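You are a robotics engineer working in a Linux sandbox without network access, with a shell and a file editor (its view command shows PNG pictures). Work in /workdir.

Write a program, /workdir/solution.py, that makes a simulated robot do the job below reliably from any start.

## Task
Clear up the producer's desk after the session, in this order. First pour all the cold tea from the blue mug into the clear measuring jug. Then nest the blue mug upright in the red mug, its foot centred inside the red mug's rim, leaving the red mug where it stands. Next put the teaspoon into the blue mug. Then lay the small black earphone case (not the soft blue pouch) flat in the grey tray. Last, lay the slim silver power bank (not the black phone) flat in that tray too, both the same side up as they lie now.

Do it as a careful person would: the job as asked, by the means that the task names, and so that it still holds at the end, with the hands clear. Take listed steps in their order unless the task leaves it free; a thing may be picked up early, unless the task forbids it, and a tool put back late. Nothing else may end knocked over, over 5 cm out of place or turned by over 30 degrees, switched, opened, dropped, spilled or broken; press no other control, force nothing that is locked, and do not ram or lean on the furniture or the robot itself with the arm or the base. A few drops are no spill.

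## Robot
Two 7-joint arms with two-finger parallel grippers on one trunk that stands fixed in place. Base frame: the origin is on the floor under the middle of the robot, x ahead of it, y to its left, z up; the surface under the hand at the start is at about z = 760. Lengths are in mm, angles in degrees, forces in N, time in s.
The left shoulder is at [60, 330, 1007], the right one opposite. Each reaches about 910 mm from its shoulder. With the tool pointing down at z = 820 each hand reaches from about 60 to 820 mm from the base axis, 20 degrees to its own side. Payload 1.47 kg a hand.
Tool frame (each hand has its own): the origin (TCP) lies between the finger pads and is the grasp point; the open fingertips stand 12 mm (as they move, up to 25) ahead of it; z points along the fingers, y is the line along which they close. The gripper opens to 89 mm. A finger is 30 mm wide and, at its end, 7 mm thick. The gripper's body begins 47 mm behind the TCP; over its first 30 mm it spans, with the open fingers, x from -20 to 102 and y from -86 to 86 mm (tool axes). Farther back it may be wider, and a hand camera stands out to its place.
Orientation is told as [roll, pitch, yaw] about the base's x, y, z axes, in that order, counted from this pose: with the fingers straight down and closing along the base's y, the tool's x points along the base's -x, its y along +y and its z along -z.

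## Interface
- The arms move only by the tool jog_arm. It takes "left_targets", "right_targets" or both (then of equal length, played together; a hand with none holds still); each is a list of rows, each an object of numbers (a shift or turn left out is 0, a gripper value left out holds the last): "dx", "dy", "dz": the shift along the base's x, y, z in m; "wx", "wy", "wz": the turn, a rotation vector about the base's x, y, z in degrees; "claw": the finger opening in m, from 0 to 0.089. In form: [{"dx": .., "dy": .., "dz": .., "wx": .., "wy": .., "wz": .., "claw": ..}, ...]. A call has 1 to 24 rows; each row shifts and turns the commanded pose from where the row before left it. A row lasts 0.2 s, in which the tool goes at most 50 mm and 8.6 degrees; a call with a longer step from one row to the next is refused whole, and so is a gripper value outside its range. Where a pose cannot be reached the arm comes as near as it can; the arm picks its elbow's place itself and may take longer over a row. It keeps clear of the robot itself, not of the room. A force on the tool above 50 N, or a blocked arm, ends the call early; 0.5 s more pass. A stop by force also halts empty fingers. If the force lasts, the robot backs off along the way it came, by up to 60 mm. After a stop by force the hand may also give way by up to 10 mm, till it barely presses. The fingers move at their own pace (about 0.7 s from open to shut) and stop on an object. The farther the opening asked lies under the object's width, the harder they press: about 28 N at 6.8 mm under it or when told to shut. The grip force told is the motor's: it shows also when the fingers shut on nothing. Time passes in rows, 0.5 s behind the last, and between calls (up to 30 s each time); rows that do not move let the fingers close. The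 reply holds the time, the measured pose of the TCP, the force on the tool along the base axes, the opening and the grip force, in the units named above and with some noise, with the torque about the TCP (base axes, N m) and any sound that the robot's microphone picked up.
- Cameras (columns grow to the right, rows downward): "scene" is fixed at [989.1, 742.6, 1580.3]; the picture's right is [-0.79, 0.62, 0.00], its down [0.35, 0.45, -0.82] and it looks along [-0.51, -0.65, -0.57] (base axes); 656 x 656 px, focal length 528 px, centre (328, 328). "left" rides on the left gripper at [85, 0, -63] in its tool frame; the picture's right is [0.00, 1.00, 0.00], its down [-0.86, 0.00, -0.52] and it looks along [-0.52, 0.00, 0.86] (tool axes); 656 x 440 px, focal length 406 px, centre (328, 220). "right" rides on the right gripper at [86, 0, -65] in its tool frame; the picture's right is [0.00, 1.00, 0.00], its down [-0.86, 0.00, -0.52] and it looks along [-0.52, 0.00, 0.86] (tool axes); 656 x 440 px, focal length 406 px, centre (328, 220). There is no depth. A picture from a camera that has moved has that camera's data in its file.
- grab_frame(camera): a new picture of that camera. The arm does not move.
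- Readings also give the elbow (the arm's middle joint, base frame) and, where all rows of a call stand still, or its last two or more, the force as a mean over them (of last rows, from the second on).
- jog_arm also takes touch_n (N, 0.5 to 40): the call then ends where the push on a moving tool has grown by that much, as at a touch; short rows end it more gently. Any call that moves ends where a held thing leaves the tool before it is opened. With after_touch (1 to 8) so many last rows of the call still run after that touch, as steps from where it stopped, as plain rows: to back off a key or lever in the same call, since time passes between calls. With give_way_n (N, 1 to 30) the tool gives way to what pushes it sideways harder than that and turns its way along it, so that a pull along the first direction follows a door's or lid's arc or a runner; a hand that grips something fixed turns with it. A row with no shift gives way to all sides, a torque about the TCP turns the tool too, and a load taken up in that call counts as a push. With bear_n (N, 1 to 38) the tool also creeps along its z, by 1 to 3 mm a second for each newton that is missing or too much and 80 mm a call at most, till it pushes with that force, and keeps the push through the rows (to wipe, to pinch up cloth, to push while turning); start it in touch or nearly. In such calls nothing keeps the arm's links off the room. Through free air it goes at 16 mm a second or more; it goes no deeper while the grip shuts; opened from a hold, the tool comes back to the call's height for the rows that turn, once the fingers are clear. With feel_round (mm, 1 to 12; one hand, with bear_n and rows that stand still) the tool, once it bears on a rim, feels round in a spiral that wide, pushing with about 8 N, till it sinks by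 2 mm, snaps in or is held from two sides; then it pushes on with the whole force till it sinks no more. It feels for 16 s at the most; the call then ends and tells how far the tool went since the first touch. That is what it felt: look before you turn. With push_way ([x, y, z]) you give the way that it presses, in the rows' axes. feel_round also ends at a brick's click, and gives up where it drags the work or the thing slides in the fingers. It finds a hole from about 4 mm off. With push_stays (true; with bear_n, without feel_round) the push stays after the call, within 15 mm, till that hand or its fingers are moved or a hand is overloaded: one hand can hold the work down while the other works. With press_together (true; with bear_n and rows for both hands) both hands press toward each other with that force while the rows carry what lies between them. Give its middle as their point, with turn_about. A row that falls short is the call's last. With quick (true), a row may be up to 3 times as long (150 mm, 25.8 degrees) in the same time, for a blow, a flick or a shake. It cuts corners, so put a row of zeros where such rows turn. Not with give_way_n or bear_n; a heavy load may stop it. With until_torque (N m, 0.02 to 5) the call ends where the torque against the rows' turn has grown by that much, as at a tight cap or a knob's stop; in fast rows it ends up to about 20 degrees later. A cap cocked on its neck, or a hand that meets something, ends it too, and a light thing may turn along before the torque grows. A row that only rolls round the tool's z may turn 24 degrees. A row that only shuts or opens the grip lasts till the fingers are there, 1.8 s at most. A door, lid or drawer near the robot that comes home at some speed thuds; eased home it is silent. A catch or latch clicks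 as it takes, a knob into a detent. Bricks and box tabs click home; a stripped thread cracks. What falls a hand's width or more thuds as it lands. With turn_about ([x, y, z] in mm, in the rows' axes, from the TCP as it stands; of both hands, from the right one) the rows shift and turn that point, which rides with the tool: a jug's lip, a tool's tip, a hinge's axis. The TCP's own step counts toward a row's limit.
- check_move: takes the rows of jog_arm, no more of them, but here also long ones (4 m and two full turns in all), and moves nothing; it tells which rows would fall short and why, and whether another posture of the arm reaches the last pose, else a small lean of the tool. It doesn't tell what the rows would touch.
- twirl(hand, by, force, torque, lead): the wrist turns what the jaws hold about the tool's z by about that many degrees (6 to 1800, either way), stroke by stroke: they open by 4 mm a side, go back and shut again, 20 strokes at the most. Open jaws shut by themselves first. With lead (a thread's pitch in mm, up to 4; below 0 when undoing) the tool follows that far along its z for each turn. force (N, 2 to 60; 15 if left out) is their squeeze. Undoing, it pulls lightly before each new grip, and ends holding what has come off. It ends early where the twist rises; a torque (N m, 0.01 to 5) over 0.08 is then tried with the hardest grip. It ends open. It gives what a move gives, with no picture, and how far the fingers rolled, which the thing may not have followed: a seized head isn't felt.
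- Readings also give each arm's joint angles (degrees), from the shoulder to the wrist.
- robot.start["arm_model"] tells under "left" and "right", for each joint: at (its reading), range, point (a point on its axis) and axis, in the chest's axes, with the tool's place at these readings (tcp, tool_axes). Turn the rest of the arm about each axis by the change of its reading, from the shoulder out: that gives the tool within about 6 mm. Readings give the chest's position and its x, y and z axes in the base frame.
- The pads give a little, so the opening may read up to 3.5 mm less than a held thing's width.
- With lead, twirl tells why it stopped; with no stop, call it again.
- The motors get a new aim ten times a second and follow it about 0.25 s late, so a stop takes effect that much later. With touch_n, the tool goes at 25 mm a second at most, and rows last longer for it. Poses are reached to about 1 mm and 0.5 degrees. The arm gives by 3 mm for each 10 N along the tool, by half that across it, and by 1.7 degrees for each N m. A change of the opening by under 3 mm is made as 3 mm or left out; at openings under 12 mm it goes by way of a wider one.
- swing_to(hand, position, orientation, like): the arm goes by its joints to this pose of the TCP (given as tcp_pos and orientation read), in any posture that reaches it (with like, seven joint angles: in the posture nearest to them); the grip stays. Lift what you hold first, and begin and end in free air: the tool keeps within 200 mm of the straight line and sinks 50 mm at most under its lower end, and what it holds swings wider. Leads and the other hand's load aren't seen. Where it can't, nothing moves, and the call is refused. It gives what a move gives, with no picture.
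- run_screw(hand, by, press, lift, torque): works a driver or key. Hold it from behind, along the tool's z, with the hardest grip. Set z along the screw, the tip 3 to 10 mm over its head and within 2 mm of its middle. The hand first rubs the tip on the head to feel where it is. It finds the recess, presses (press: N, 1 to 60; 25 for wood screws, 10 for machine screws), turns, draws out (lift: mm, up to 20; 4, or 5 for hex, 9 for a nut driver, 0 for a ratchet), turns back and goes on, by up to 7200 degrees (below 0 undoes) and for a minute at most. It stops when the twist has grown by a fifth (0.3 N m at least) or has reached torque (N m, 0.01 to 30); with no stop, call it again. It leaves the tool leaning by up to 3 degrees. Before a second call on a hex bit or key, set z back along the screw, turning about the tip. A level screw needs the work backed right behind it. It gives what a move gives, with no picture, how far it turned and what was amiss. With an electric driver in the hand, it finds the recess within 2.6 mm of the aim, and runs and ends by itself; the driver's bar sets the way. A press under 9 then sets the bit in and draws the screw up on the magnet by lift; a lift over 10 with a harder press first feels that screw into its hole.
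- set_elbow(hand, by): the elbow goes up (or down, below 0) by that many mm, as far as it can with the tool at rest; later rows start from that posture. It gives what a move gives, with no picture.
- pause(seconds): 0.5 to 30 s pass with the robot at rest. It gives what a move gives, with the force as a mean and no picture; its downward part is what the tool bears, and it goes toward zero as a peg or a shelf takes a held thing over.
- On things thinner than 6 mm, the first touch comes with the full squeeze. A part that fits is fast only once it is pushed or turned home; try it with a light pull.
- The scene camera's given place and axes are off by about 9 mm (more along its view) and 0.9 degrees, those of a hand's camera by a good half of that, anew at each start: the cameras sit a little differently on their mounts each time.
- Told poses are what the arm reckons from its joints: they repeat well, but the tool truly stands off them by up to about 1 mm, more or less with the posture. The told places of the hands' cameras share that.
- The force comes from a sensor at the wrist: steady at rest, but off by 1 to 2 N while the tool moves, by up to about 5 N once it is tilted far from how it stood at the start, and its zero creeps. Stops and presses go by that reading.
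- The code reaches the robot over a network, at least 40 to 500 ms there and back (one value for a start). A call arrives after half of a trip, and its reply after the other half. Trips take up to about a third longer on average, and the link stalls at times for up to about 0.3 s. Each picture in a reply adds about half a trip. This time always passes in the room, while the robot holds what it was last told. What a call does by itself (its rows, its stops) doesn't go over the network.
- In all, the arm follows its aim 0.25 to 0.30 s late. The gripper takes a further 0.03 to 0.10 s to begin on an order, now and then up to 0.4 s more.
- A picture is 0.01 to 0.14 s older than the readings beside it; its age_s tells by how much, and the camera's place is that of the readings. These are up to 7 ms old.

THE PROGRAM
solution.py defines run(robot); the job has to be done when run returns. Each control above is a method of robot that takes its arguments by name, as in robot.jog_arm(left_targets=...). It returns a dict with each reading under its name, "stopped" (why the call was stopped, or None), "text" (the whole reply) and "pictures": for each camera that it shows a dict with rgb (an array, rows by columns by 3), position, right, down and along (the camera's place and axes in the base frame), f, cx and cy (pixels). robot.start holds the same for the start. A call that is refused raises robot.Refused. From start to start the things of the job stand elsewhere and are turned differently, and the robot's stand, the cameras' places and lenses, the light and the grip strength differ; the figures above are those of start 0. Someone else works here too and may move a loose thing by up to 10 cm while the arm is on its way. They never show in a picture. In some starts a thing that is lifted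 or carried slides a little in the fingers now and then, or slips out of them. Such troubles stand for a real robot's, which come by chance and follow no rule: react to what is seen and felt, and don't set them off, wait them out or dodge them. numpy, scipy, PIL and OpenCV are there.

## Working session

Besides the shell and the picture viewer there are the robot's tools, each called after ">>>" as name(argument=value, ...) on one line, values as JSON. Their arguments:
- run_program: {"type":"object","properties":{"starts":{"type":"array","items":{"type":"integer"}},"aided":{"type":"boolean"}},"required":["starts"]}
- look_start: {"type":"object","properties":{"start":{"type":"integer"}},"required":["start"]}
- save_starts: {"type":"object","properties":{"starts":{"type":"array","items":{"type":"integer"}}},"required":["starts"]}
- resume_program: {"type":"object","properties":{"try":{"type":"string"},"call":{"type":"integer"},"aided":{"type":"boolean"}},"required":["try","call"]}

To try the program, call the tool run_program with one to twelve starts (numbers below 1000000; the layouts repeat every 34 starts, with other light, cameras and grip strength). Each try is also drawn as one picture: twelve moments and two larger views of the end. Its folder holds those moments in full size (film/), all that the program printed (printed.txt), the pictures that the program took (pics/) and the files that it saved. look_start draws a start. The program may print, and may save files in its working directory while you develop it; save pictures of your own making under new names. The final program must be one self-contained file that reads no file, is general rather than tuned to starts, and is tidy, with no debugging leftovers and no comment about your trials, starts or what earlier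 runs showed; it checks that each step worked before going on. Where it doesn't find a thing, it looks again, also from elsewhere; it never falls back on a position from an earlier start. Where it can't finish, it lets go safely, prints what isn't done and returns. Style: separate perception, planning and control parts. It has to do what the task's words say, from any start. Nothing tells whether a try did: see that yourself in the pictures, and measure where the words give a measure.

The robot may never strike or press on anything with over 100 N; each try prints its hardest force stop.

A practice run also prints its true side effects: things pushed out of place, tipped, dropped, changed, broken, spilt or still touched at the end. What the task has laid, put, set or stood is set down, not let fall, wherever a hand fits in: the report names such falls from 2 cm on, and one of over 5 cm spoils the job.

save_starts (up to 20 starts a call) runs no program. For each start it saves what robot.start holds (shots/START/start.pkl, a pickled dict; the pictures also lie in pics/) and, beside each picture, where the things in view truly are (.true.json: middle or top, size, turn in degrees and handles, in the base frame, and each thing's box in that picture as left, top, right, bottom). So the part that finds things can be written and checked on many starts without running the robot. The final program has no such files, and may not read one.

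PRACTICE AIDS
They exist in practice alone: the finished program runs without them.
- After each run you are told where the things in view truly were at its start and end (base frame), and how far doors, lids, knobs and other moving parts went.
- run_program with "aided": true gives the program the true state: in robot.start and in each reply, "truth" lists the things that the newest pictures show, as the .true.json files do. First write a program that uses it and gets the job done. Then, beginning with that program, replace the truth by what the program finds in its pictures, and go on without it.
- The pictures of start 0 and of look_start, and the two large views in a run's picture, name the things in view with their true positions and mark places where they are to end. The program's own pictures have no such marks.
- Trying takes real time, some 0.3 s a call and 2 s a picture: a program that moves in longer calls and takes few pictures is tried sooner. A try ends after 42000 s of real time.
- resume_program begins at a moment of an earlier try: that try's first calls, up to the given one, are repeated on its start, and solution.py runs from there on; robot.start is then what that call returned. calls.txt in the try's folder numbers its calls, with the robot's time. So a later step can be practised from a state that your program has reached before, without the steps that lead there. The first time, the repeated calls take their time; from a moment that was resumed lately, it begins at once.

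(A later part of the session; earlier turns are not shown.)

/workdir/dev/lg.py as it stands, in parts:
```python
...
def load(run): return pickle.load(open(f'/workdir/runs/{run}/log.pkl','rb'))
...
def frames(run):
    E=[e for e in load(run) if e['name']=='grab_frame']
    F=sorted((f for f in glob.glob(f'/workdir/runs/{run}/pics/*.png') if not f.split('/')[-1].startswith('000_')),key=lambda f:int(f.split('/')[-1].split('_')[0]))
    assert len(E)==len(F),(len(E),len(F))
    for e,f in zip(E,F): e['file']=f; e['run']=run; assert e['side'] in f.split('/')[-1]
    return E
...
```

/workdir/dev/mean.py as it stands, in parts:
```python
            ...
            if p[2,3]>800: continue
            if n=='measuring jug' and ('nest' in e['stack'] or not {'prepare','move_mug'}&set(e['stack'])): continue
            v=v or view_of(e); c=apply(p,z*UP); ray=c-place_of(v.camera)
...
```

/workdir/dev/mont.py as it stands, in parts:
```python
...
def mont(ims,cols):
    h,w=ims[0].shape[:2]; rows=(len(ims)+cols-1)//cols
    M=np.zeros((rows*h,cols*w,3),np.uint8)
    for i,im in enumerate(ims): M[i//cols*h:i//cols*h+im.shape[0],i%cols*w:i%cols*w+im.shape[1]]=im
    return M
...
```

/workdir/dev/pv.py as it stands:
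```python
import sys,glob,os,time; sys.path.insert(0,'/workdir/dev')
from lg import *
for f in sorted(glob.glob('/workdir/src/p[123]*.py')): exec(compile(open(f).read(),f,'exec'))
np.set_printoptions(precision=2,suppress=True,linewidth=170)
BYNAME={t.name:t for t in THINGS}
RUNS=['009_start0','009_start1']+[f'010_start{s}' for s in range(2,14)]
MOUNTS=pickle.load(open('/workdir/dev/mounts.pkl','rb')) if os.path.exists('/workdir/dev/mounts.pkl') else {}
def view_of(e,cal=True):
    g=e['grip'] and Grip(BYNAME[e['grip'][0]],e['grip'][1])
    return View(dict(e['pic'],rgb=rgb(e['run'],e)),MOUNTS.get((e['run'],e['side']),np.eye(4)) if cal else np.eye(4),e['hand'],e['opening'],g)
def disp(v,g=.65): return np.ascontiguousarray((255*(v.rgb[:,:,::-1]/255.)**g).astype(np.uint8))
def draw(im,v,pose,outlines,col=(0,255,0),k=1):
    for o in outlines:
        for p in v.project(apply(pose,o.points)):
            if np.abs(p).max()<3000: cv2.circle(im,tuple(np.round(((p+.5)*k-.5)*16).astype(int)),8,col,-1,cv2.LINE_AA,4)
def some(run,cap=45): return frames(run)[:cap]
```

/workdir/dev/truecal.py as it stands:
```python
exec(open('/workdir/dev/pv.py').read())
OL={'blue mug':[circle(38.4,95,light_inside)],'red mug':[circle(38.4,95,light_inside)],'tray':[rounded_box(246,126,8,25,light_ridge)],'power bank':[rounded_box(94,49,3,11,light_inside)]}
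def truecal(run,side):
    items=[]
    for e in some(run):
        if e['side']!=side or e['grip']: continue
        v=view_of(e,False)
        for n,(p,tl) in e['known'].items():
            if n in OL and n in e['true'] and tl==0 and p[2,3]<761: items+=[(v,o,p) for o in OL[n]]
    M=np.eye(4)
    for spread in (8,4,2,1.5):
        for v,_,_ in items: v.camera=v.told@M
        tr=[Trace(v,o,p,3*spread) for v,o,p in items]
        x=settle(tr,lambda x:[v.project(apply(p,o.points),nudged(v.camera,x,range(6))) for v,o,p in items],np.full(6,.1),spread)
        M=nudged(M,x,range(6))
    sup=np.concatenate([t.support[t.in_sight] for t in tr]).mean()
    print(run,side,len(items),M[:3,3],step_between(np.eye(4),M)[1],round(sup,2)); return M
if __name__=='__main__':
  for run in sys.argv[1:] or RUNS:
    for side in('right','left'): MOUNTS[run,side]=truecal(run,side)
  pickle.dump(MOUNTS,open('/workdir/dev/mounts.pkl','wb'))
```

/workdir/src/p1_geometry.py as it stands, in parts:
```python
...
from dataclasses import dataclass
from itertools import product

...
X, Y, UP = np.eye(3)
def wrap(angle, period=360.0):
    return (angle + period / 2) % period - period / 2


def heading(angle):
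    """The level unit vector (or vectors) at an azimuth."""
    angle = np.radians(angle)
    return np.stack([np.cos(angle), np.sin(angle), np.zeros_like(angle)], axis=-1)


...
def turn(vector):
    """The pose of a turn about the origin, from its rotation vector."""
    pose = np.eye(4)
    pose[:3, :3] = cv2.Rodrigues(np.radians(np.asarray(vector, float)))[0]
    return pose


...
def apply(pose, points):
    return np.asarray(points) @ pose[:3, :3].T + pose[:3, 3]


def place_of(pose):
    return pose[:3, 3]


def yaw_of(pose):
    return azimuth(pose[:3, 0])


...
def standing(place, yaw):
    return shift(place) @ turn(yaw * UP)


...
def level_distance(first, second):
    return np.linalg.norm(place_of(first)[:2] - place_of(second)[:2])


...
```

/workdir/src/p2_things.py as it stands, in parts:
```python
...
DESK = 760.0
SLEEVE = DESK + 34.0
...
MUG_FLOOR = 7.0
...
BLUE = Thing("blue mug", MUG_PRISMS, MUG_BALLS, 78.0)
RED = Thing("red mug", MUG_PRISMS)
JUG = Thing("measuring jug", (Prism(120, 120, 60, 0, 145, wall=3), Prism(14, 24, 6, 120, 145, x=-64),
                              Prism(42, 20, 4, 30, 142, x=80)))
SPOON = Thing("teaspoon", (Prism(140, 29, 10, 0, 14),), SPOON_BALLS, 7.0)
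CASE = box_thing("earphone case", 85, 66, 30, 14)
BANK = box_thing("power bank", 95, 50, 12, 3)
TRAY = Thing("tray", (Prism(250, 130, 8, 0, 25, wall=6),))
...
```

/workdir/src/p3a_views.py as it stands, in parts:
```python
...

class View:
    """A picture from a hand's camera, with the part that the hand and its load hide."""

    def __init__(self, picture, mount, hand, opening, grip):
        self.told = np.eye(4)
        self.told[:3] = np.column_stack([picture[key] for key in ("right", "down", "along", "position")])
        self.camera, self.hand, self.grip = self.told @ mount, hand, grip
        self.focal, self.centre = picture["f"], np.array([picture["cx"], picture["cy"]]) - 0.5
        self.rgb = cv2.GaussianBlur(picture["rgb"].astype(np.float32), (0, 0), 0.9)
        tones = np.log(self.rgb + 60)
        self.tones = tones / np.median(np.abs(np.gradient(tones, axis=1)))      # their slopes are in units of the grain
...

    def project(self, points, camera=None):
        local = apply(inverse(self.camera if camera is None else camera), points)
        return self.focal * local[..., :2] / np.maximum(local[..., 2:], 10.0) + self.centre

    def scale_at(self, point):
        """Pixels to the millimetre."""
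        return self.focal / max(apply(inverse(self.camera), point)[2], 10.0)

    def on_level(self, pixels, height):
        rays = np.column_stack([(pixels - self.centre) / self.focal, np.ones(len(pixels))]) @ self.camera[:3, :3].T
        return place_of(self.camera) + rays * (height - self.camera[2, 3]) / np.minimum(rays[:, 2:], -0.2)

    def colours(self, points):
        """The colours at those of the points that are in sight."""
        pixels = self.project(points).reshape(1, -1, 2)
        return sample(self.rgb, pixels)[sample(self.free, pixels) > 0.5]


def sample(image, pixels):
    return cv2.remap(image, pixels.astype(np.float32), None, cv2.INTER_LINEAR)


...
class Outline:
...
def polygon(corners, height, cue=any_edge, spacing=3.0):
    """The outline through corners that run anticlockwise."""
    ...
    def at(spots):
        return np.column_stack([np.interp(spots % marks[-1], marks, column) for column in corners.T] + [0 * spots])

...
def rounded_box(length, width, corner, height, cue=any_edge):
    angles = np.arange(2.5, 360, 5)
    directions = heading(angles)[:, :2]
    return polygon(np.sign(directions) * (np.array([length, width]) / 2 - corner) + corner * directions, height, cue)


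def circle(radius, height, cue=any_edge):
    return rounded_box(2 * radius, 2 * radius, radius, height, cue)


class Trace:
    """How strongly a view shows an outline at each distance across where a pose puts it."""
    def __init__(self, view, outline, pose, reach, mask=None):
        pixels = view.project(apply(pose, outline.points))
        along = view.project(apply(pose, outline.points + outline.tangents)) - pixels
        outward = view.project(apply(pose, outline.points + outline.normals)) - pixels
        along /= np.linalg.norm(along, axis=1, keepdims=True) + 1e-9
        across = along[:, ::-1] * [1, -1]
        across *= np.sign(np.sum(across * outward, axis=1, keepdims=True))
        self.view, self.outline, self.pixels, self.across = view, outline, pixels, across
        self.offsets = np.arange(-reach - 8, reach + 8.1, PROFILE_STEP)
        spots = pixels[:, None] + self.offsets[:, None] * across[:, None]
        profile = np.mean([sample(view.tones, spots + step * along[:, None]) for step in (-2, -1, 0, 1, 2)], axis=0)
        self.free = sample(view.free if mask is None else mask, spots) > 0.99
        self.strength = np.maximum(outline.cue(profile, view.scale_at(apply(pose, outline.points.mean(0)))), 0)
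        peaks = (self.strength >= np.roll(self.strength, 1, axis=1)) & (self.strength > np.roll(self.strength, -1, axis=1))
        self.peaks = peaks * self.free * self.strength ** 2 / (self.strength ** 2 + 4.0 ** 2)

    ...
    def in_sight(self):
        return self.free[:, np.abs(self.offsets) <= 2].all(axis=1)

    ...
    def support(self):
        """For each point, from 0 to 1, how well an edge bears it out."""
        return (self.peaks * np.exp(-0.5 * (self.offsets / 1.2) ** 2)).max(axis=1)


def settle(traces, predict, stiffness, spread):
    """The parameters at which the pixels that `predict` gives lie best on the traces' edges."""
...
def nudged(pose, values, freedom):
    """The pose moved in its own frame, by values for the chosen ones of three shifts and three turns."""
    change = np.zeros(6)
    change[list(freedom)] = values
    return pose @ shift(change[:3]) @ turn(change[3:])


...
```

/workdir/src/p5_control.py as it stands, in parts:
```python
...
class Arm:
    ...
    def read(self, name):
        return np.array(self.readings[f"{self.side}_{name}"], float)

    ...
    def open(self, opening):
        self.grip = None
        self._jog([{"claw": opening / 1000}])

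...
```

View /workdir/dev/v.png

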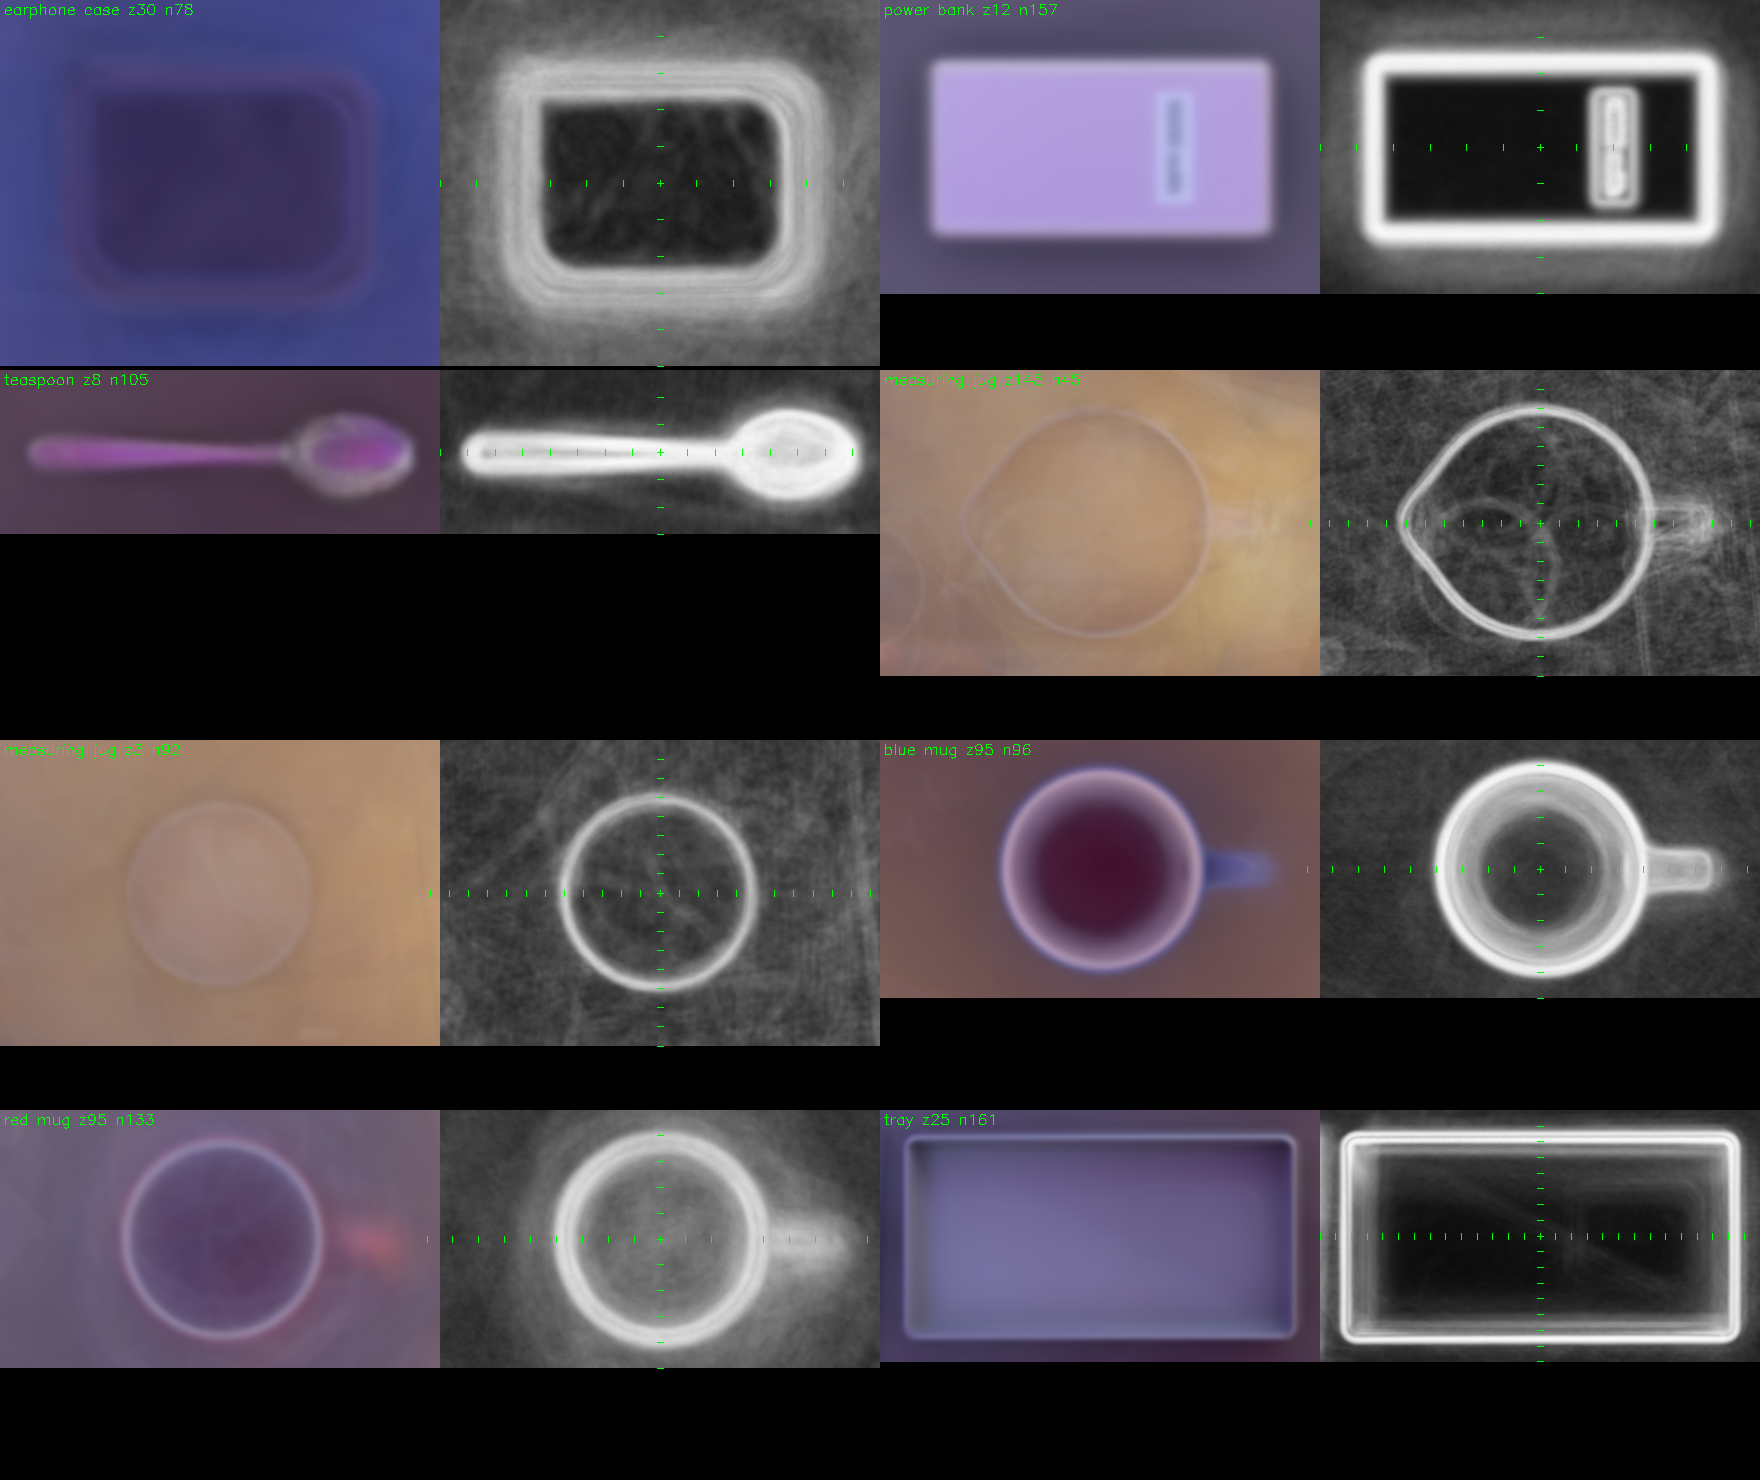

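```bash
cd /workdir && cat > dev/t.py <<'E'
exec(open('/workdir/dev/truecal.py').read().split("if __name__")[0])
OL['power bank']=[rounded_box(93.5,48,3,11,light_inside)]
names=list(OL); R=[]
for run in RUNS:
  for side in('right','left'):
    items=[]; F=some(run); P={}
    for e in F:
        if e['side']!=side or e['grip']: continue
        v=view_of(e)
        for n,(p,tl) in e['known'].items():
            if n in OL and n in e['true'] and tl==0 and p[2,3]<761 and np.abs(P.setdefault(n,p)-p).max()<.01 and not(n=='red mug' and not {'prepare','move_mug'}&set(e['stack'])) and 'nest' not in e['stack']: items+=[(v,o,p,names.index(n)) for o in OL[n]]
    tr=[Trace(v,o,p,9) for v,o,p,i in items]
    def pr(x):
        out=[]
        for v,o,p,i in items:
            q=nudged(p,x[8+3*i:11+3*i],(0,1,5)); pts=o.points+o.normals*x[20+i]
            u=(v.project(apply(q,pts),nudged(v.camera,x[:6],range(6)))-v.centre)/v.focal
            out.append(u*(1+x[6]/100+x[7]/100*(u**2).sum(1,keepdims=True))*v.focal+v.centre)
        return out
    st=np.r_[np.full(8,.1),np.full(12,30.),np.full(4,.1)]
    x=settle(tr,pr,st,3); st[6:8]=1e9; y=settle(tr,pr,st,3)
    print(run[4:],side[0],x[[2,6,7]],x[20:],'| fixed f',y[:6],y[20:]); R.append(np.r_[x[[2,6,7]],x[20:],y[20:]])
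R=np.array(R); print(np.median(R,0),R.std(0))
E
python dev/t.py
```

```text
start0 r [-0.16 -0.22 -0.01] [ 0.5  -0.03  0.22  0.03] | fixed f [-2.34  0.99 -0.94  0.2   0.27 -0.03] [ 0.57 -0.04  0.18  0.06]
start0 l [ 1.06 -0.61  0.9 ] [-0.   -0.    0.68  0.29] | fixed f [-0.27  0.08  0.34  0.09  0.   -0.05] [-0.   -0.    0.6   0.29]
start1 r [-2.26  0.15  0.01] [ 0.79  0.3   0.32 -0.08] | fixed f [-1.09  0.12 -1.81  0.03  0.24 -0.01] [ 0.76  0.27  0.35 -0.09]
start1 l [-0.96 -0.28  0.01] [ 0.    0.    0.72 -0.79] | fixed f [ 0.31  0.27 -1.57  0.05 -0.09 -0.03] [ 0.    0.    0.71 -0.78]
start2 r [ 2.32 -0.49 -0.05] [0.62 0.55 0.75 0.  ] | fixed f [ 0.97  0.04  0.45  0.08 -0.11 -0.04] [ 0.78  0.53  0.7  -0.03]
start2 l [ 0.32 -0.2   0.11] [-1.91  0.39  0.69 -0.09] | fixed f [-4.86 -3.72 -0.27 -0.24  0.53 -0.06] [-1.95  0.38  0.7  -0.1 ]
start3 r [ 0.67 -0.02  0.02] [0.66 0.86 0.48 0.51] | fixed f [-0.55  0.69  0.64  0.18  0.07 -0.1 ] [0.66 0.86 0.48 0.51]
start3 l [ 0.31 -0.41  0.01] [0.   0.93 0.68 0.6 ] | fixed f [-0.07 -0.63 -0.65 -0.15  0.05  0.02] [0.   0.92 0.66 0.56]
start4 r [ 4.02 -1.04  0.95] [0.63 1.15 0.55 0.98] | fixed f [0.02 1.77 1.26 0.24 0.02 0.13] [0.8  1.16 0.58 0.92]
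start4 l [ 1.59 -0.37 -0.14] [ 0.    0.24  0.63 -0.01] | fixed f [-1.51 -2.58 -0.   -0.25  0.23  0.01] [ 0.    0.25  0.69 -0.03]
start5 r [-0.72 -0.15  0.28] [0.54 0.74 0.45 0.24] | fixed f [-1.39 -1.   -0.8  -0.07  0.19  0.1 ] [0.51 0.74 0.47 0.24]
start5 l [-0.52 -0.25  0.98] [-0.    0.34  0.25 -0.44] | fixed f [-1.72 -0.14 -0.35  0.15  0.33  0.05] [ 0.    0.46  0.14 -0.52]
start6 r [-0.53 -0.27  0.06] [ 0.49  0.52  0.9  -0.22] | fixed f [ 0.8   1.33 -1.46  0.2   0.05  0.11] [ 0.57  0.49  0.88 -0.23]
start6 l [ 1.15 -0.22  0.  ] [-0.    0.67  0.73 -0.1 ] | fixed f [-0.92  0.44  0.59 -0.02  0.13 -0.04] [ 0.    0.64  0.73 -0.08]
start7 r [ 0.83 -0.43  0.37] [0.59 0.6  0.59 0.07] | fixed f [ 2.37 -0.5  -0.2  -0.03 -0.14 -0.05] [0.64 0.64 0.55 0.04]
start7 l [ 1.84 -0.27 -0.25] [0.   0.85 0.19 0.61] | fixed f [-2.73 -3.08  0.6  -0.24  0.37  0.03] [0.   0.84 0.22 0.58]
start8 r [-0.11  0.14  0.02] [ 0.57  0.45  0.47 -0.36] | fixed f [-1.2  -0.13  0.39  0.05  0.1  -0.09] [ 0.53  0.45  0.43 -0.39]
start8 l [ 3.09 -0.73  0.  ] [ 0.   -0.12 -0.03  0.33] | fixed f [-3.44 -1.57  1.27  0.03  0.37  0.11] [ 0.    0.06 -0.06  0.25]
start9 r [ 1.2 -0.3 -0. ] [0.61 0.22 0.53 0.45] | fixed f [ 1.99  0.56  0.55  0.18 -0.08  0.  ] [0.62 0.16 0.48 0.44]
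start9 l [ 0.91 -0.17  0.26] [0.79 0.37 0.29 0.01] | fixed f [0.77 1.72 0.66 0.27 0.06 0.13] [0.83 0.39 0.26 0.04]
start10 r [-0.1   0.05  0.03] [ 0.74  0.88  0.57 -0.33] | fixed f [-0.2  -0.2   0.11 -0.05  0.07 -0.02] [ 0.73  0.89  0.56 -0.34]
start10 l [ 0.23 -0.65  0.71] [-0.    1.1   0.53  0.56] | fixed f [-2.06  0.96 -0.91  0.21  0.1  -0.11] [0.   1.08 0.52 0.49]
start11 r [-0.8   0.02  0.01] [0.71 0.91 0.84 0.31] | fixed f [ 0.23 -1.61 -0.7  -0.12 -0.    0.05] [0.71 0.91 0.84 0.31]
start11 l [-0.61 -0.41  0.  ] [ 0.    0.77  0.57 -0.02] | fixed f [-0.81 -0.99 -2.1   0.02  0.07 -0.01] [0.   0.75 0.62 0.06]
start12 r [ 0.32 -0.08  0.63] [ 0.67  0.55  0.54 -0.29] | fixed f [0.1  0.67 0.68 0.12 0.02 0.08] [ 0.6   0.6   0.54 -0.35]
start12 l [ 0.67 -0.38  0.  ] [0.   0.95 0.24 0.19] | fixed f [-0.71 -0.61 -0.31 -0.04  0.12  0.05] [0.   0.92 0.24 0.13]
start13 r [-0.23 -0.02  0.34] [ 0.83  0.74  0.73 -0.12] | fixed f [0.65 0.55 0.04 0.11 0.01 0.06] [ 0.79  0.76  0.73 -0.15]
start13 l [-1.15 -0.11  0.07] [ 0.85  0.71  0.5  -0.12] | fixed f [ 0.34 -0.18 -1.44 -0.04 -0.07  0.01] [ 0.79  0.72  0.51 -0.12]
[ 0.31 -0.26  0.02  0.52  0.58  0.54  0.01  0.55  0.62  0.54  0.04] [1.31 0.26 0.33 0.54 0.34 0.21 0.37 0.55 0.33 0.22 0.37]
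```

```bash
cd /workdir && python - <<'E'
s=open('/workdir/src/p3a_views.py').read()
s=s.replace('''    def project(self, points, camera=None):''','''    @cached_property
    def edges(self):
        """The products xx, xy and yy of the picture's slopes, scaled so that any clear edge counts as 1."""
        down, right = np.gradient(self.tones, axis=(0, 1))
        products = np.dstack([np.mean(a * b, axis=-1) for a, b in ((right, right), (right, down), (down, down))])
        return products * (self.free / (products[..., 0] + products[..., 2] + CLEAR_EDGE ** 2))[..., None]

    def project(self, points, camera=None):''')
s=s.replace("self.strength ** 2 + 4.0 ** 2","self.strength ** 2 + CLEAR_EDGE ** 2")
s=s.replace('''

class View:''','''
CLEAR_EDGE = 4.0                # a slope of so many times the picture's grain


class View:''',1)
s+='''

# ---------------------------------------------------------------- the search for an outline

CELL = 2.5
DESK_AREA = np.array([[180.0, -760.0], [960.0, 760.0]])


def edge_map(view, height, xs, ys):
    """The edges as they would lie on a level, each as a complex number at twice the angle of its normal."""
    grid = np.dstack([*np.meshgrid(xs, ys), np.full((len(ys), len(xs)), height)])
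    pixels = view.project(grid)
    blur = max(0.6 * CELL * view.scale_at(view.on_level(view.centre[None], height)[0]), 0.8)
    xx, xy, yy = np.moveaxis(sample(cv2.GaussianBlur(view.edges, (0, 0), blur), pixels), -1, 0)
    along_y, along_x = np.gradient(pixels, axis=(0, 1))
    u, v = np.moveaxis(along_x + 1j * along_y, -1, 0)
    field = (xx * u * u + 2 * xy * u * v + yy * v * v) / (np.abs(u) ** 2 + np.abs(v) ** 2 + 1e-9) * 2
    return field.astype(np.complex64)


def search(view, outlines, level, yaws, count):
    """The poses on a level at which the outlines agree best with the picture's edges."""
    rows, columns = view.free.shape
    seen = view.on_level(np.array(list(product((0, columns), (0, rows)))), level)[:, :2]
    low, high = np.maximum(seen.min(0) - 70, DESK_AREA[0]), np.minimum(seen.max(0) + 70, DESK_AREA[1])
    if np.any(high < low + 100):
        return []
    xs, ys = (start + CELL * np.arange(fft.next_fast_len(int((end - start) / CELL))) for start, end in zip(low, high))
    spectra = [fft.fft2(edge_map(view, level + outline.points[:, 2].mean(), xs, ys)) for outline in outlines]
    scores = []
    for yaw in yaws:
        total = 0
        for outline, spectrum in zip(outlines, spectra):
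            points, normals = (apply(turn(yaw * UP), part) for part in (outline.points, outline.normals))
            cells = np.round(points[:, 1::-1] / CELL).astype(int) % spectrum.shape
            stencil = np.zeros_like(spectrum)
            np.add.at(stencil, tuple(cells.T), (normals[:, 0] + 1j * normals[:, 1]) ** 2)
            total = total + spectrum * fft.fft2(stencil).conj()
        scores.append(fft.ifft2(total).real)
    best, turns = np.max(scores, axis=0), np.argmax(scores, axis=0)
    peaks = np.argwhere(best == cv2.dilate(best, np.ones((7, 7), np.uint8)))
    peaks = peaks[np.argsort(-best[tuple(peaks.T)])[:count]]
    return [standing([xs[column], ys[row], level], yaws[turns[row, column]]) for row, column in peaks]
'''
open('/workdir/src/p3a_views.py','w').write(s)
s=open('/workdir/src/p1_geometry.py').read()
s=s.replace("from itertools import product","from functools import cached_property\nfrom itertools import product")
open('/workdir/src/p1_geometry.py','w').write(s)
E
cat > dev/data.py <<'E'
exec(open('/workdir/dev/pv.py').read())
def upright(p,tl): return tl<=2
def visible(v,th,p):
    b=th.body; o=rounded_box(b.length,b.width,b.corner,b.high); px=v.project(apply(p,o.points))
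    return float((sample(v.free,px[None])>.5).mean())
def dataset(runs=RUNS,step=1):
    for run in runs:
        for e in some(run,42)[::step]: yield e
def truth_of(e):
    """poses of things whose place is sure at this picture"""
    K=dict(e['known']); K.update(e['true'])
    return {n:v for n,v in K.items() if not(e['grip'] and e['grip'][0]==n)}
E
cat > dev/t.py <<'E'
exec(open('/workdir/dev/data.py').read())
def mirrored(half): half=np.array(half,float); return np.vstack([half,half[-2:0:-1]*[1,-1]])
JUG_RIM=polygon(mirrored([*heading(np.arange(0,126,5))[:,:2]*59,(-55,27.5),(-68,11),(-71.5,0)]),145)
SP=polygon(mirrored([(70,0),(68,6),(62,11.5),(55,14),(47,14.5),(38,13),(30,9),(24,3),(15,2.2),(-20,3.2),(-50,5),(-63,5),(-68,3.5),(-70,0)]),8)
M={BLUE:([circle(37.5,95)],[0]),RED:([circle(37.5,95)],[0]),JUG:([JUG_RIM,circle(49,3)],np.arange(0,360,20)),SPOON:([SP],np.arange(0,360,5)),CASE:([rounded_box(70,52,12,30),rounded_box(82,63,14,22)],np.arange(0,180,6)),BANK:([rounded_box(93.5,48,3,11)],np.arange(0,180,6)),TRAY:([rounded_box(247,127,8,25)],np.arange(0,180,3))}
res={t:[] for t in M}; tm={t:0 for t in M}
for e in dataset(step=2):
    v=view_of(e); K=truth_of(e)
    for t,(ol,yaws) in M.items():
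        if t.name not in K or K[t.name][1]>2: continue
        p=K[t.name][0]; vis=visible(v,t,p)
        if vis<.6 or (t is RED and K['blue mug'][0][2,3]>800): continue
        t0=time.time(); C=search(v,ol,p[2,3],yaws,10); tm[t]+=time.time()-t0
        ok=[i for i,c in enumerate(C) if level_distance(c,p)<7 and (t in(BLUE,RED,JUG) or abs(wrap(yaw_of(c)-yaw_of(p),360 if t is SPOON else 180))<10)]
        res[t].append(ok[0] if ok else 10)
        if not ok or ok[0]>4: print(t.name,e['run'],e['n'],e['stack'][-2:],round(vis,2),res[t][-1])
for t in M: print(t.name,np.bincount(res[t],minlength=11),round(tm[t]/len(res[t]),2))
E
python dev/t.py
```

```text
teaspoon 010_start2 32 ['prepare', 'survey'] 0.66 10Traceback (most recent call last):
  File "/workdir/dev/t.py", line 12, in <module>
    if vis<.6 or (t is RED and K['blue mug'][0][2,3]>800): continue
                               ~^^^^^^^^^^^^
KeyError: 'blue mug'
```

```bash
cd /workdir && sed -i "s/(t is RED and K\['blue mug'\]\[0\]\[2,3\]>800)/(t is RED and 'blue mug' in K and K['blue mug'][0][2,3]>800)/" dev/t.py && python dev/t.py
```

```text
teaspoon 010_start2 32 ['prepare', 'survey'] 0.66 10
teaspoon 010_start3 9 ['prepare', 'survey'] 0.66 10
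tray 010_start4 117 ['move_mug', 'survey'] 0.73 10
teaspoon 010_start4 161 ['move_mug', 'survey'] 0.7 9
teaspoon 010_start5 4 ['prepare', 'survey'] 0.67 10
teaspoon 010_start5 38 ['move_mug', 'survey'] 0.65 10
teaspoon 010_start5 96 ['take', 'confirm'] 0.93 10
tray 010_start5 96 ['take', 'confirm'] 0.65 10
earphone case 010_start9 140 ['stow', 'survey'] 0.72 5
teaspoon 010_start10 9 ['prepare', 'survey'] 0.7 8
teaspoon 010_start13 9 ['prepare', 'survey'] 1.0 5
blue mug [70 10  0  0  0  0  0  0  0  0  0] 0.04
red mug [38 15  1  0  0  0  0  0  0  0  0] 0.03
measuring jug [38  3  1  0  0  0  0  0  0  0  0] 0.1
teaspoon [63  5  2  2  1  1  0  0  1  1  5] 0.21
earphone case [34  3  1  0  0  1  0  0  0  0  0] 0.13
power bank [120   0   0   0   0   0   0   0   0   0   0] 0.09
tray [91  0  0  0  0  0  0  0  0  0  2] 0.2
```

```bash
cd /workdir && cat > dev/t.py <<'E'
exec(open('/workdir/dev/data.py').read())
ims=[]
for run in RUNS[:1]+['010_start3','010_start9','010_start11']:
    F=[e for e in frames(run) if 'stow' in e['stack'] and 'earphone case' in e['true']][:5]
    for e in F:
        v=view_of(e); p=e['true']['earphone case'][0]; c=v.project(apply(p,20*UP)); s=v.scale_at(apply(p,20*UP)); k=2.6/s
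        A=np.array([[k,0,180-k*c[0]],[0,k,180-k*c[1]]]); raw=rgb(run,e)[:,:,::-1].astype(np.float32); im=cv2.warpAffine(raw,A,(360,360),flags=cv2.INTER_CUBIC); im=(255*np.clip(im/150,0,1)**.8).astype(np.uint8)
        if e['true']['earphone case'][1]<2:
          for o,col in((rounded_box(70,52,12,30),(0,255,0)),(rounded_box(85,66,18,17),(0,255,255))):
            for q in v.project(apply(p,o.points[::4])): cv2.circle(im,tuple(np.round(A@[*q,1]).astype(int)),1,col,-1)
        ims.append(im)
cv2.imwrite('dev/v.png',mont(ims,5))
E
python dev/t.py
```

```text
(no output)
```

View /workdir/dev/v.png

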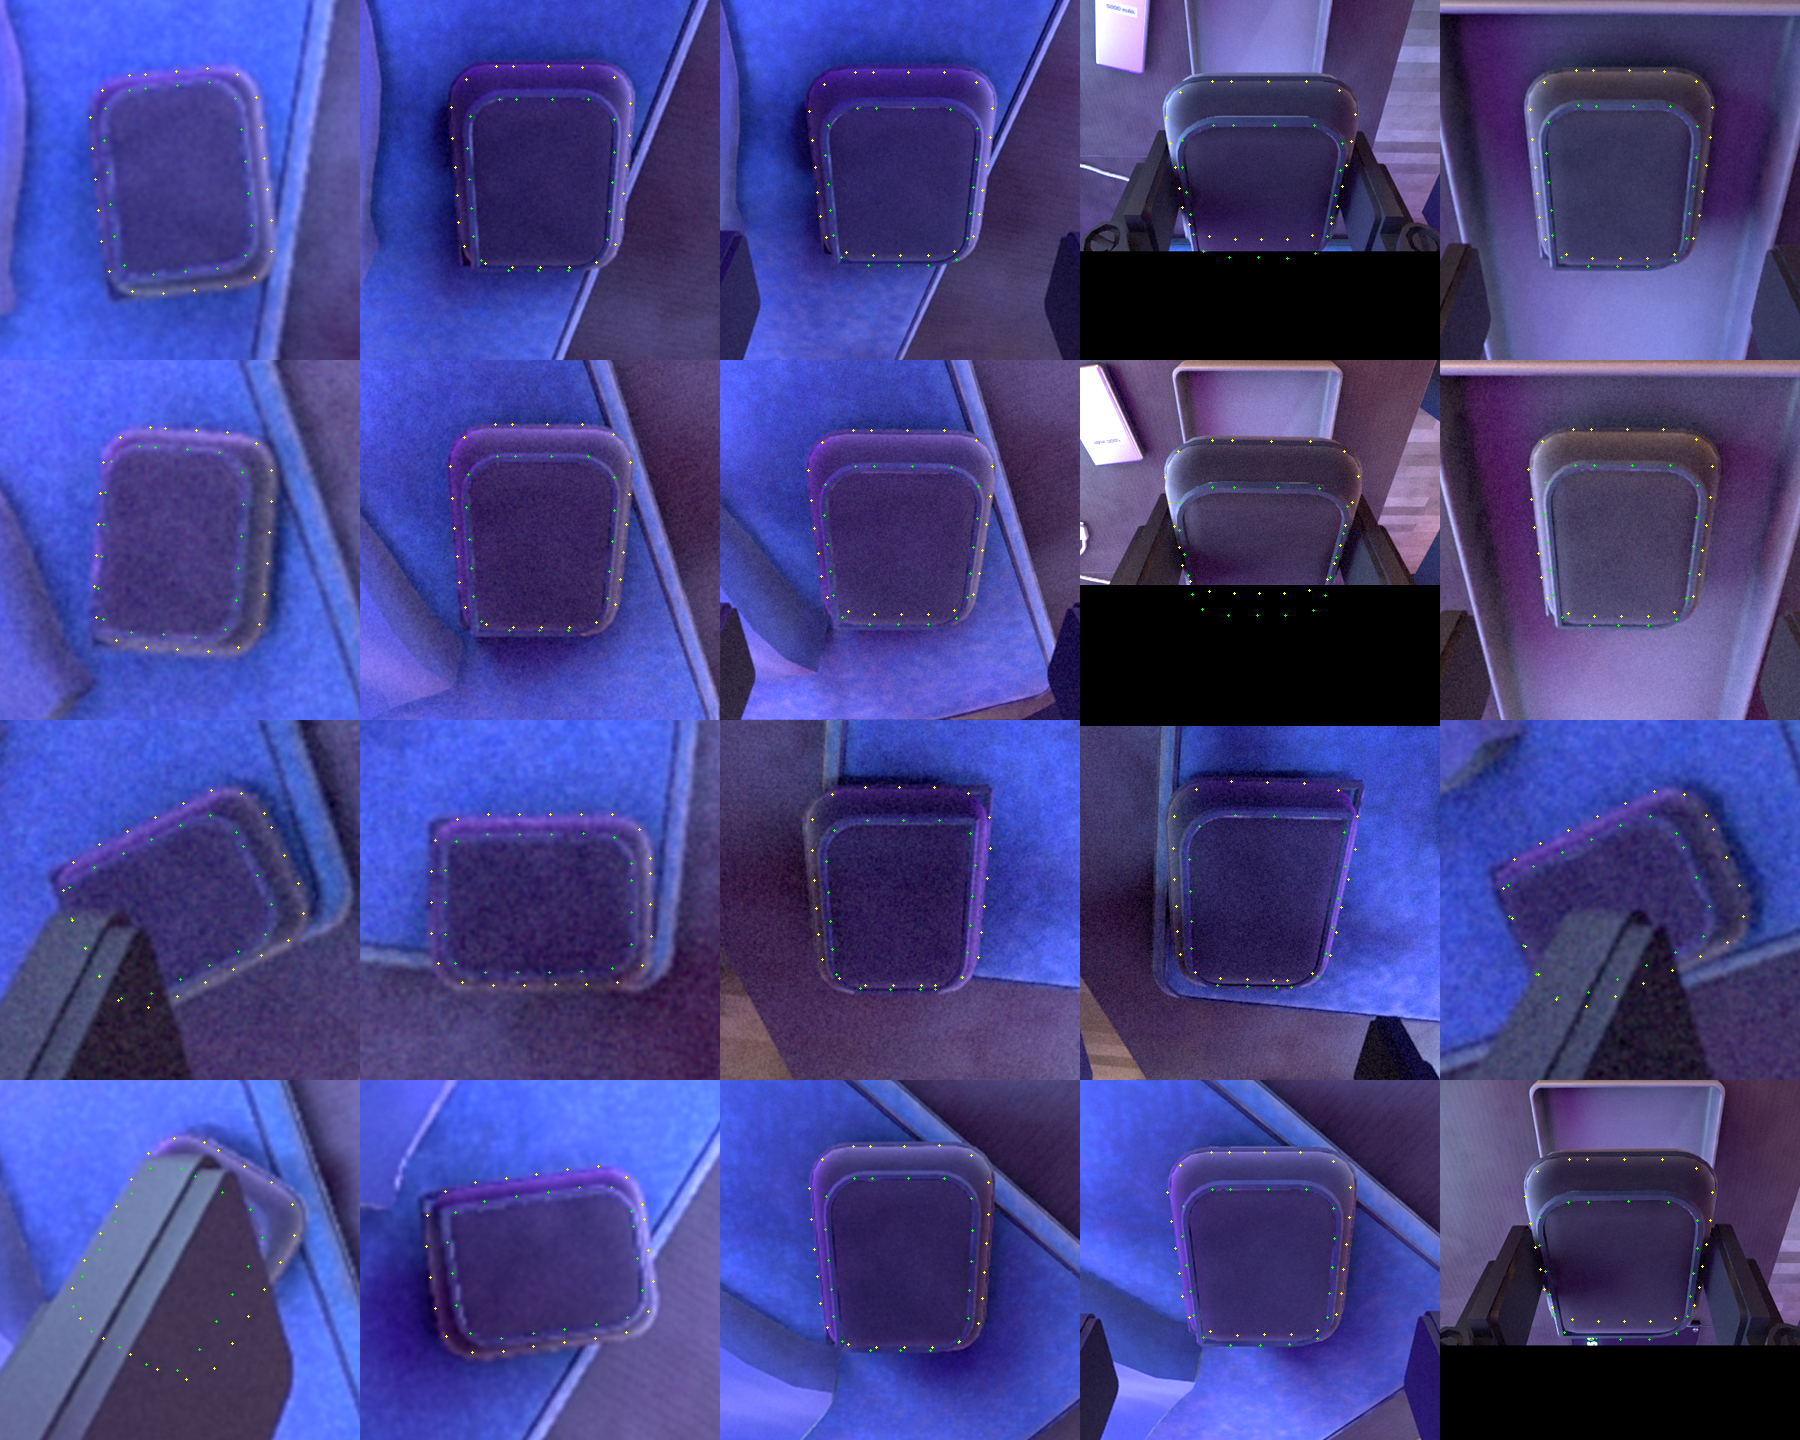

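```bash
cd /workdir && cat > src/p3b_things.py <<'E'

# ======================================================================================
# Perception: the things
# ======================================================================================

ON_LEVEL = (0, 1, 5)            # the freedom of a thing that lies or stands on something


def mirrored(half):
    half = np.array(half, float)
    return np.vstack([half, half[-2:0:-1] * [1, -1]])


MUG_RIM = circle(38.6, BLUE.height, light_inside)
MUG_BOTTOM = circle(34.0, MUG_FLOOR, dark_inside)
MUG_HANDLE = np.array([[46, 0, 80], [52, 0, 80], [58, 0, 79], [64, 0, 76], [69, 0, 70], [72, 0, 62], [73, 0, 53],
                       [71, 0, 44], [66, 0, 36], [60, 0, 30], [53, 0, 25]], float)
JUG_RIM = polygon(mirrored([*59 * heading(np.arange(0, 126, 5))[:, :2], (-55, 27.5), (-68, 11), (-71.5, 0)]), JUG.height)
JUG_BASE = circle(49.0, 3.0)
SPOON_EDGE = polygon(mirrored([(70, 0), (68, 6), (62, 11.5), (55, 14), (47, 14.5), (38, 13), (30, 9), (24, 3), (15, 2.2),
                               (-20, 3.2), (-50, 5), (-63, 5), (-68, 3.5), (-70, 0)]), 0.0)
SPOON_EDGE.points[:, 2] = np.interp(SPOON_EDGE.points[:, 0], [-55, -30, 0, 17, 30, 70], [2, 6, 11.5, 13, 10, 10])
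CASE_PIPING = rounded_box(71, 53, 12, CASE.height, light_ridge)
CASE_WAIST = rounded_box(85, 66, 16, 16)
BANK_EDGE = rounded_box(93.5, 48, 3, 11, light_inside)
TRAY_RIM = rounded_box(247, 127, 8, TRAY.height, light_ridge)
E
cat > dev/feat.py <<'E'
exec(open('/workdir/dev/data.py').read())
M={BLUE:([MUG_RIM],[0],(0,1)),JUG:([JUG_RIM,JUG_BASE],np.arange(0,360,20),ON_LEVEL),SPOON:([SPOON_EDGE],np.arange(0,360,5),ON_LEVEL),CASE:([CASE_PIPING,CASE_WAIST],np.arange(0,180,6),ON_LEVEL),BANK:([BANK_EDGE],np.arange(0,180,6),ON_LEVEL),TRAY:([TRAY_RIM],np.arange(0,180,3),ON_LEVEL)}
LEV={BLUE:[DESK,DESK+91.5],CASE:[SLEEVE,DESK+3.5],BANK:[DESK,DESK+3.5]}
out=[]
part=int(sys.argv[1])
for e in dataset(RUNS[part::2]):
    v=view_of(e); K=truth_of(e)
    for t,(ol,yaws,fr) in M.items():
        for lev in LEV.get(t,[DESK])[:1 if t is BANK else 2]:
            for i,c in enumerate(search(v,ol,lev,yaws,6)):
                out.append(dict(run=e['run'],n=e['n'],thing=t.name,rank=i,coarse=c,pose=fit(v,ol,c,fr,5)))
pickle.dump(out,open(f'/workdir/dev/cand{part}.pkl','wb'))
E
export OMP_NUM_THREADS=1 OPENBLAS_NUM_THREADS=1; time (python dev/feat.py 0 & python dev/feat.py 1; wait)
```

```text
real	4m53.841s
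user	9m0.506s
sys	0m14.604s
```

```bash
cd /workdir && cat > dev/feat2.py <<'E'
exec(open('/workdir/dev/data.py').read())
C=[c for p in(0,1) for c in pickle.load(open(f'/workdir/dev/cand{p}.pkl','rb'))]
by={}
for c in C: by.setdefault((c['run'],c['n']),[]).append(c)
M={'blue mug':[MUG_RIM],'measuring jug':[JUG_RIM,JUG_BASE],'teaspoon':[SPOON_EDGE],'earphone case':[CASE_PIPING,CASE_WAIST],'power bank':[BANK_EDGE],'tray':[TRAY_RIM]}
def label(c,K):
    n=c['thing']; best=(99,99,n,0)
    for m in(['blue mug','red mug'] if n=='blue mug' else [n]):
        if m in K:
            p,tl=K[m]; d=np.linalg.norm(place_of(p)-place_of(c['pose'])); a=0 if n=='blue mug' else abs(wrap(yaw_of(p)-yaw_of(c['pose']),360 if n in('teaspoon','measuring jug') else 180))
            if d<best[0]: best=(d,a,m,tl)
    return best
def agree(v,t):
    xx,xy,yy=np.moveaxis(sample(v.E,t.pixels[None])[0],-1,0); a,b=t.across.T
    return (a*a-b*b)*(xx-yy)+4*a*b*xy
for e in dataset():
    v=view_of(e); K=truth_of(e); v.E=cv2.GaussianBlur(v.edges,(0,0),1.2)
    for c in by.get((e['run'],e['n']),[]):
        c['lab']=label(c,K); c['stack']=e['stack']; c['held']=bool(e['grip']); p=c['pose']; tr=[Trace(v,o,p,3) for o in M[c['thing']]]
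        c['seen']=[t.in_sight.mean() for t in tr]; c['sup']=[t.support[t.in_sight].mean() if t.in_sight.any() else 0 for t in tr]
        c['agr']=[agree(v,t)[t.in_sight].mean() if t.in_sight.any() else 0 for t in tr]; c['scale']=v.scale_at(place_of(p))
        N=np.vstack([t.outline.normals[:,:2]*np.sqrt(t.support*t.in_sight)[:,None] for t in tr]); c['firm']=np.linalg.eigvalsh(N.T@N)[0]
        o=M[c['thing']][0]; med=lambda P:(np.median(x,0) if len(x:=v.colours(apply(p,P))) else np.zeros(3))
        busy=lambda P:(lambda px:(sample(v.E,px)[0][:,[0,2]].sum(1)[m].mean() if (m:=sample(v.free,px)[0]>.99).any() else 0))(v.project(apply(p,P))[None])
        if c['thing']=='teaspoon':
            bowl=np.array([[46+r*22*np.cos(a),r*13*np.sin(a),8] for r in(.5,.9) for a in np.arange(0,6.28,.3)])
            c['x']=[busy(bowl),busy(o.points[o.points[:,0]<20]),busy(o.points+7*o.normals),agree(v,tr[0])[o.points[:,0]<20].mean()]; c['in']=med(bowl); c['out']=med(o.points+7*o.normals)
        else:
            inner=np.vstack([o.points*[k,k,1] for k in(.3,.55,.8)]); c['in']=med(inner); c['out']=med(o.points+(12 if c['thing']=='earphone case' else 6)*o.normals); c['x']=[busy(inner),busy(o.points+8*o.normals)]
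pickle.dump(C,open('/workdir/dev/cand.pkl','wb'))
E
time python dev/feat2.py && cat > dev/t.py <<'E'
import pickle,numpy as np,cv2
C=pickle.load(open('dev/cand.pkl','rb')); ims=[]
def scat(name,fx,fy,rx,ry,title):
    im=np.full((330,400,3),255,np.uint8)
    cs=[c for c in C if c['thing']==name and np.mean(c['seen'])>.35]
    good=lambda c:c['lab'][0]<6 and (c['lab'][1]<8 or name=='measuring jug')
    for c in sorted(cs,key=good):
        col=(0,150,0) if good(c) else (200,100,0) if c['lab'][0]<25 else (0,0,255)
        cv2.circle(im,(int(np.clip((fx(c)-rx[0])/(rx[1]-rx[0]),0,1)*399),int(329-np.clip((fy(c)-ry[0])/(ry[1]-ry[0]),0,1)*329)),2,col,-1)
    for k in range(1,10): cv2.line(im,(k*40,324),(k*40,330),0); cv2.line(im,(0,k*33),(6,k*33),0)
    cv2.rectangle(im,(0,0),(399,329),0); cv2.putText(im,f'{name} {title}',(10,12),0,.42,0); ims.append(im)
    if 'sup/agr' in title:
        g=np.array([c['lab'][:2] for c in cs if good(c) and c['lab'][3]==0]); print(name,len(g),np.percentile(g,[50,90,99],axis=0).round(1).T.tolist())
lum=lambda a:np.log(np.mean(a)+5)
for n in['blue mug','measuring jug','teaspoon','earphone case','power bank','tray']:
    scat(n,lambda c:np.mean(c['sup']),lambda c:np.mean(c['agr']),(0,1),(0,1),'sup/agr')
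    if n=='teaspoon': scat(n,lambda c:c['x'][0]-c['x'][2],lambda c:c['x'][3],(0,1),(0,1),'bowl-surround/handle agr')
    elif n=='power bank': scat(n,lambda c:np.mean(c['sup']),lambda c:lum(c['in'])-lum(c['out']),(0,1),(-.5,1.5),'sup/in-out')
    else: scat(n,lambda c:np.mean(c['agr']),lambda c:c['x'][0],(0,1),(0,1),'agr/busy in')
cv2.imwrite('dev/v.png',np.vstack([np.hstack(ims[i:i+4]) for i in(0,4,8)]))
E
python dev/t.py
```

```text
blue mug 276 [[1.2, 2.5, 4.5], [0.0, 0.0, 0.0]]
measuring jug 152 [[2.0, 3.3, 5.2], [3.8, 82.4, 151.9]]
teaspoon 138 [[1.5, 3.0, 4.3], [0.3, 0.9, 2.3]]
earphone case 111 [[1.8, 3.5, 4.5], [0.5, 1.6, 4.2]]
power bank 244 [[1.3, 2.7, 5.1], [0.3, 0.8, 1.7]]
tray 253 [[0.6, 1.7, 3.8], [0.1, 0.3, 0.7]]
real	1m21.528s
user	1m19.629s
sys	0m0.506s
```

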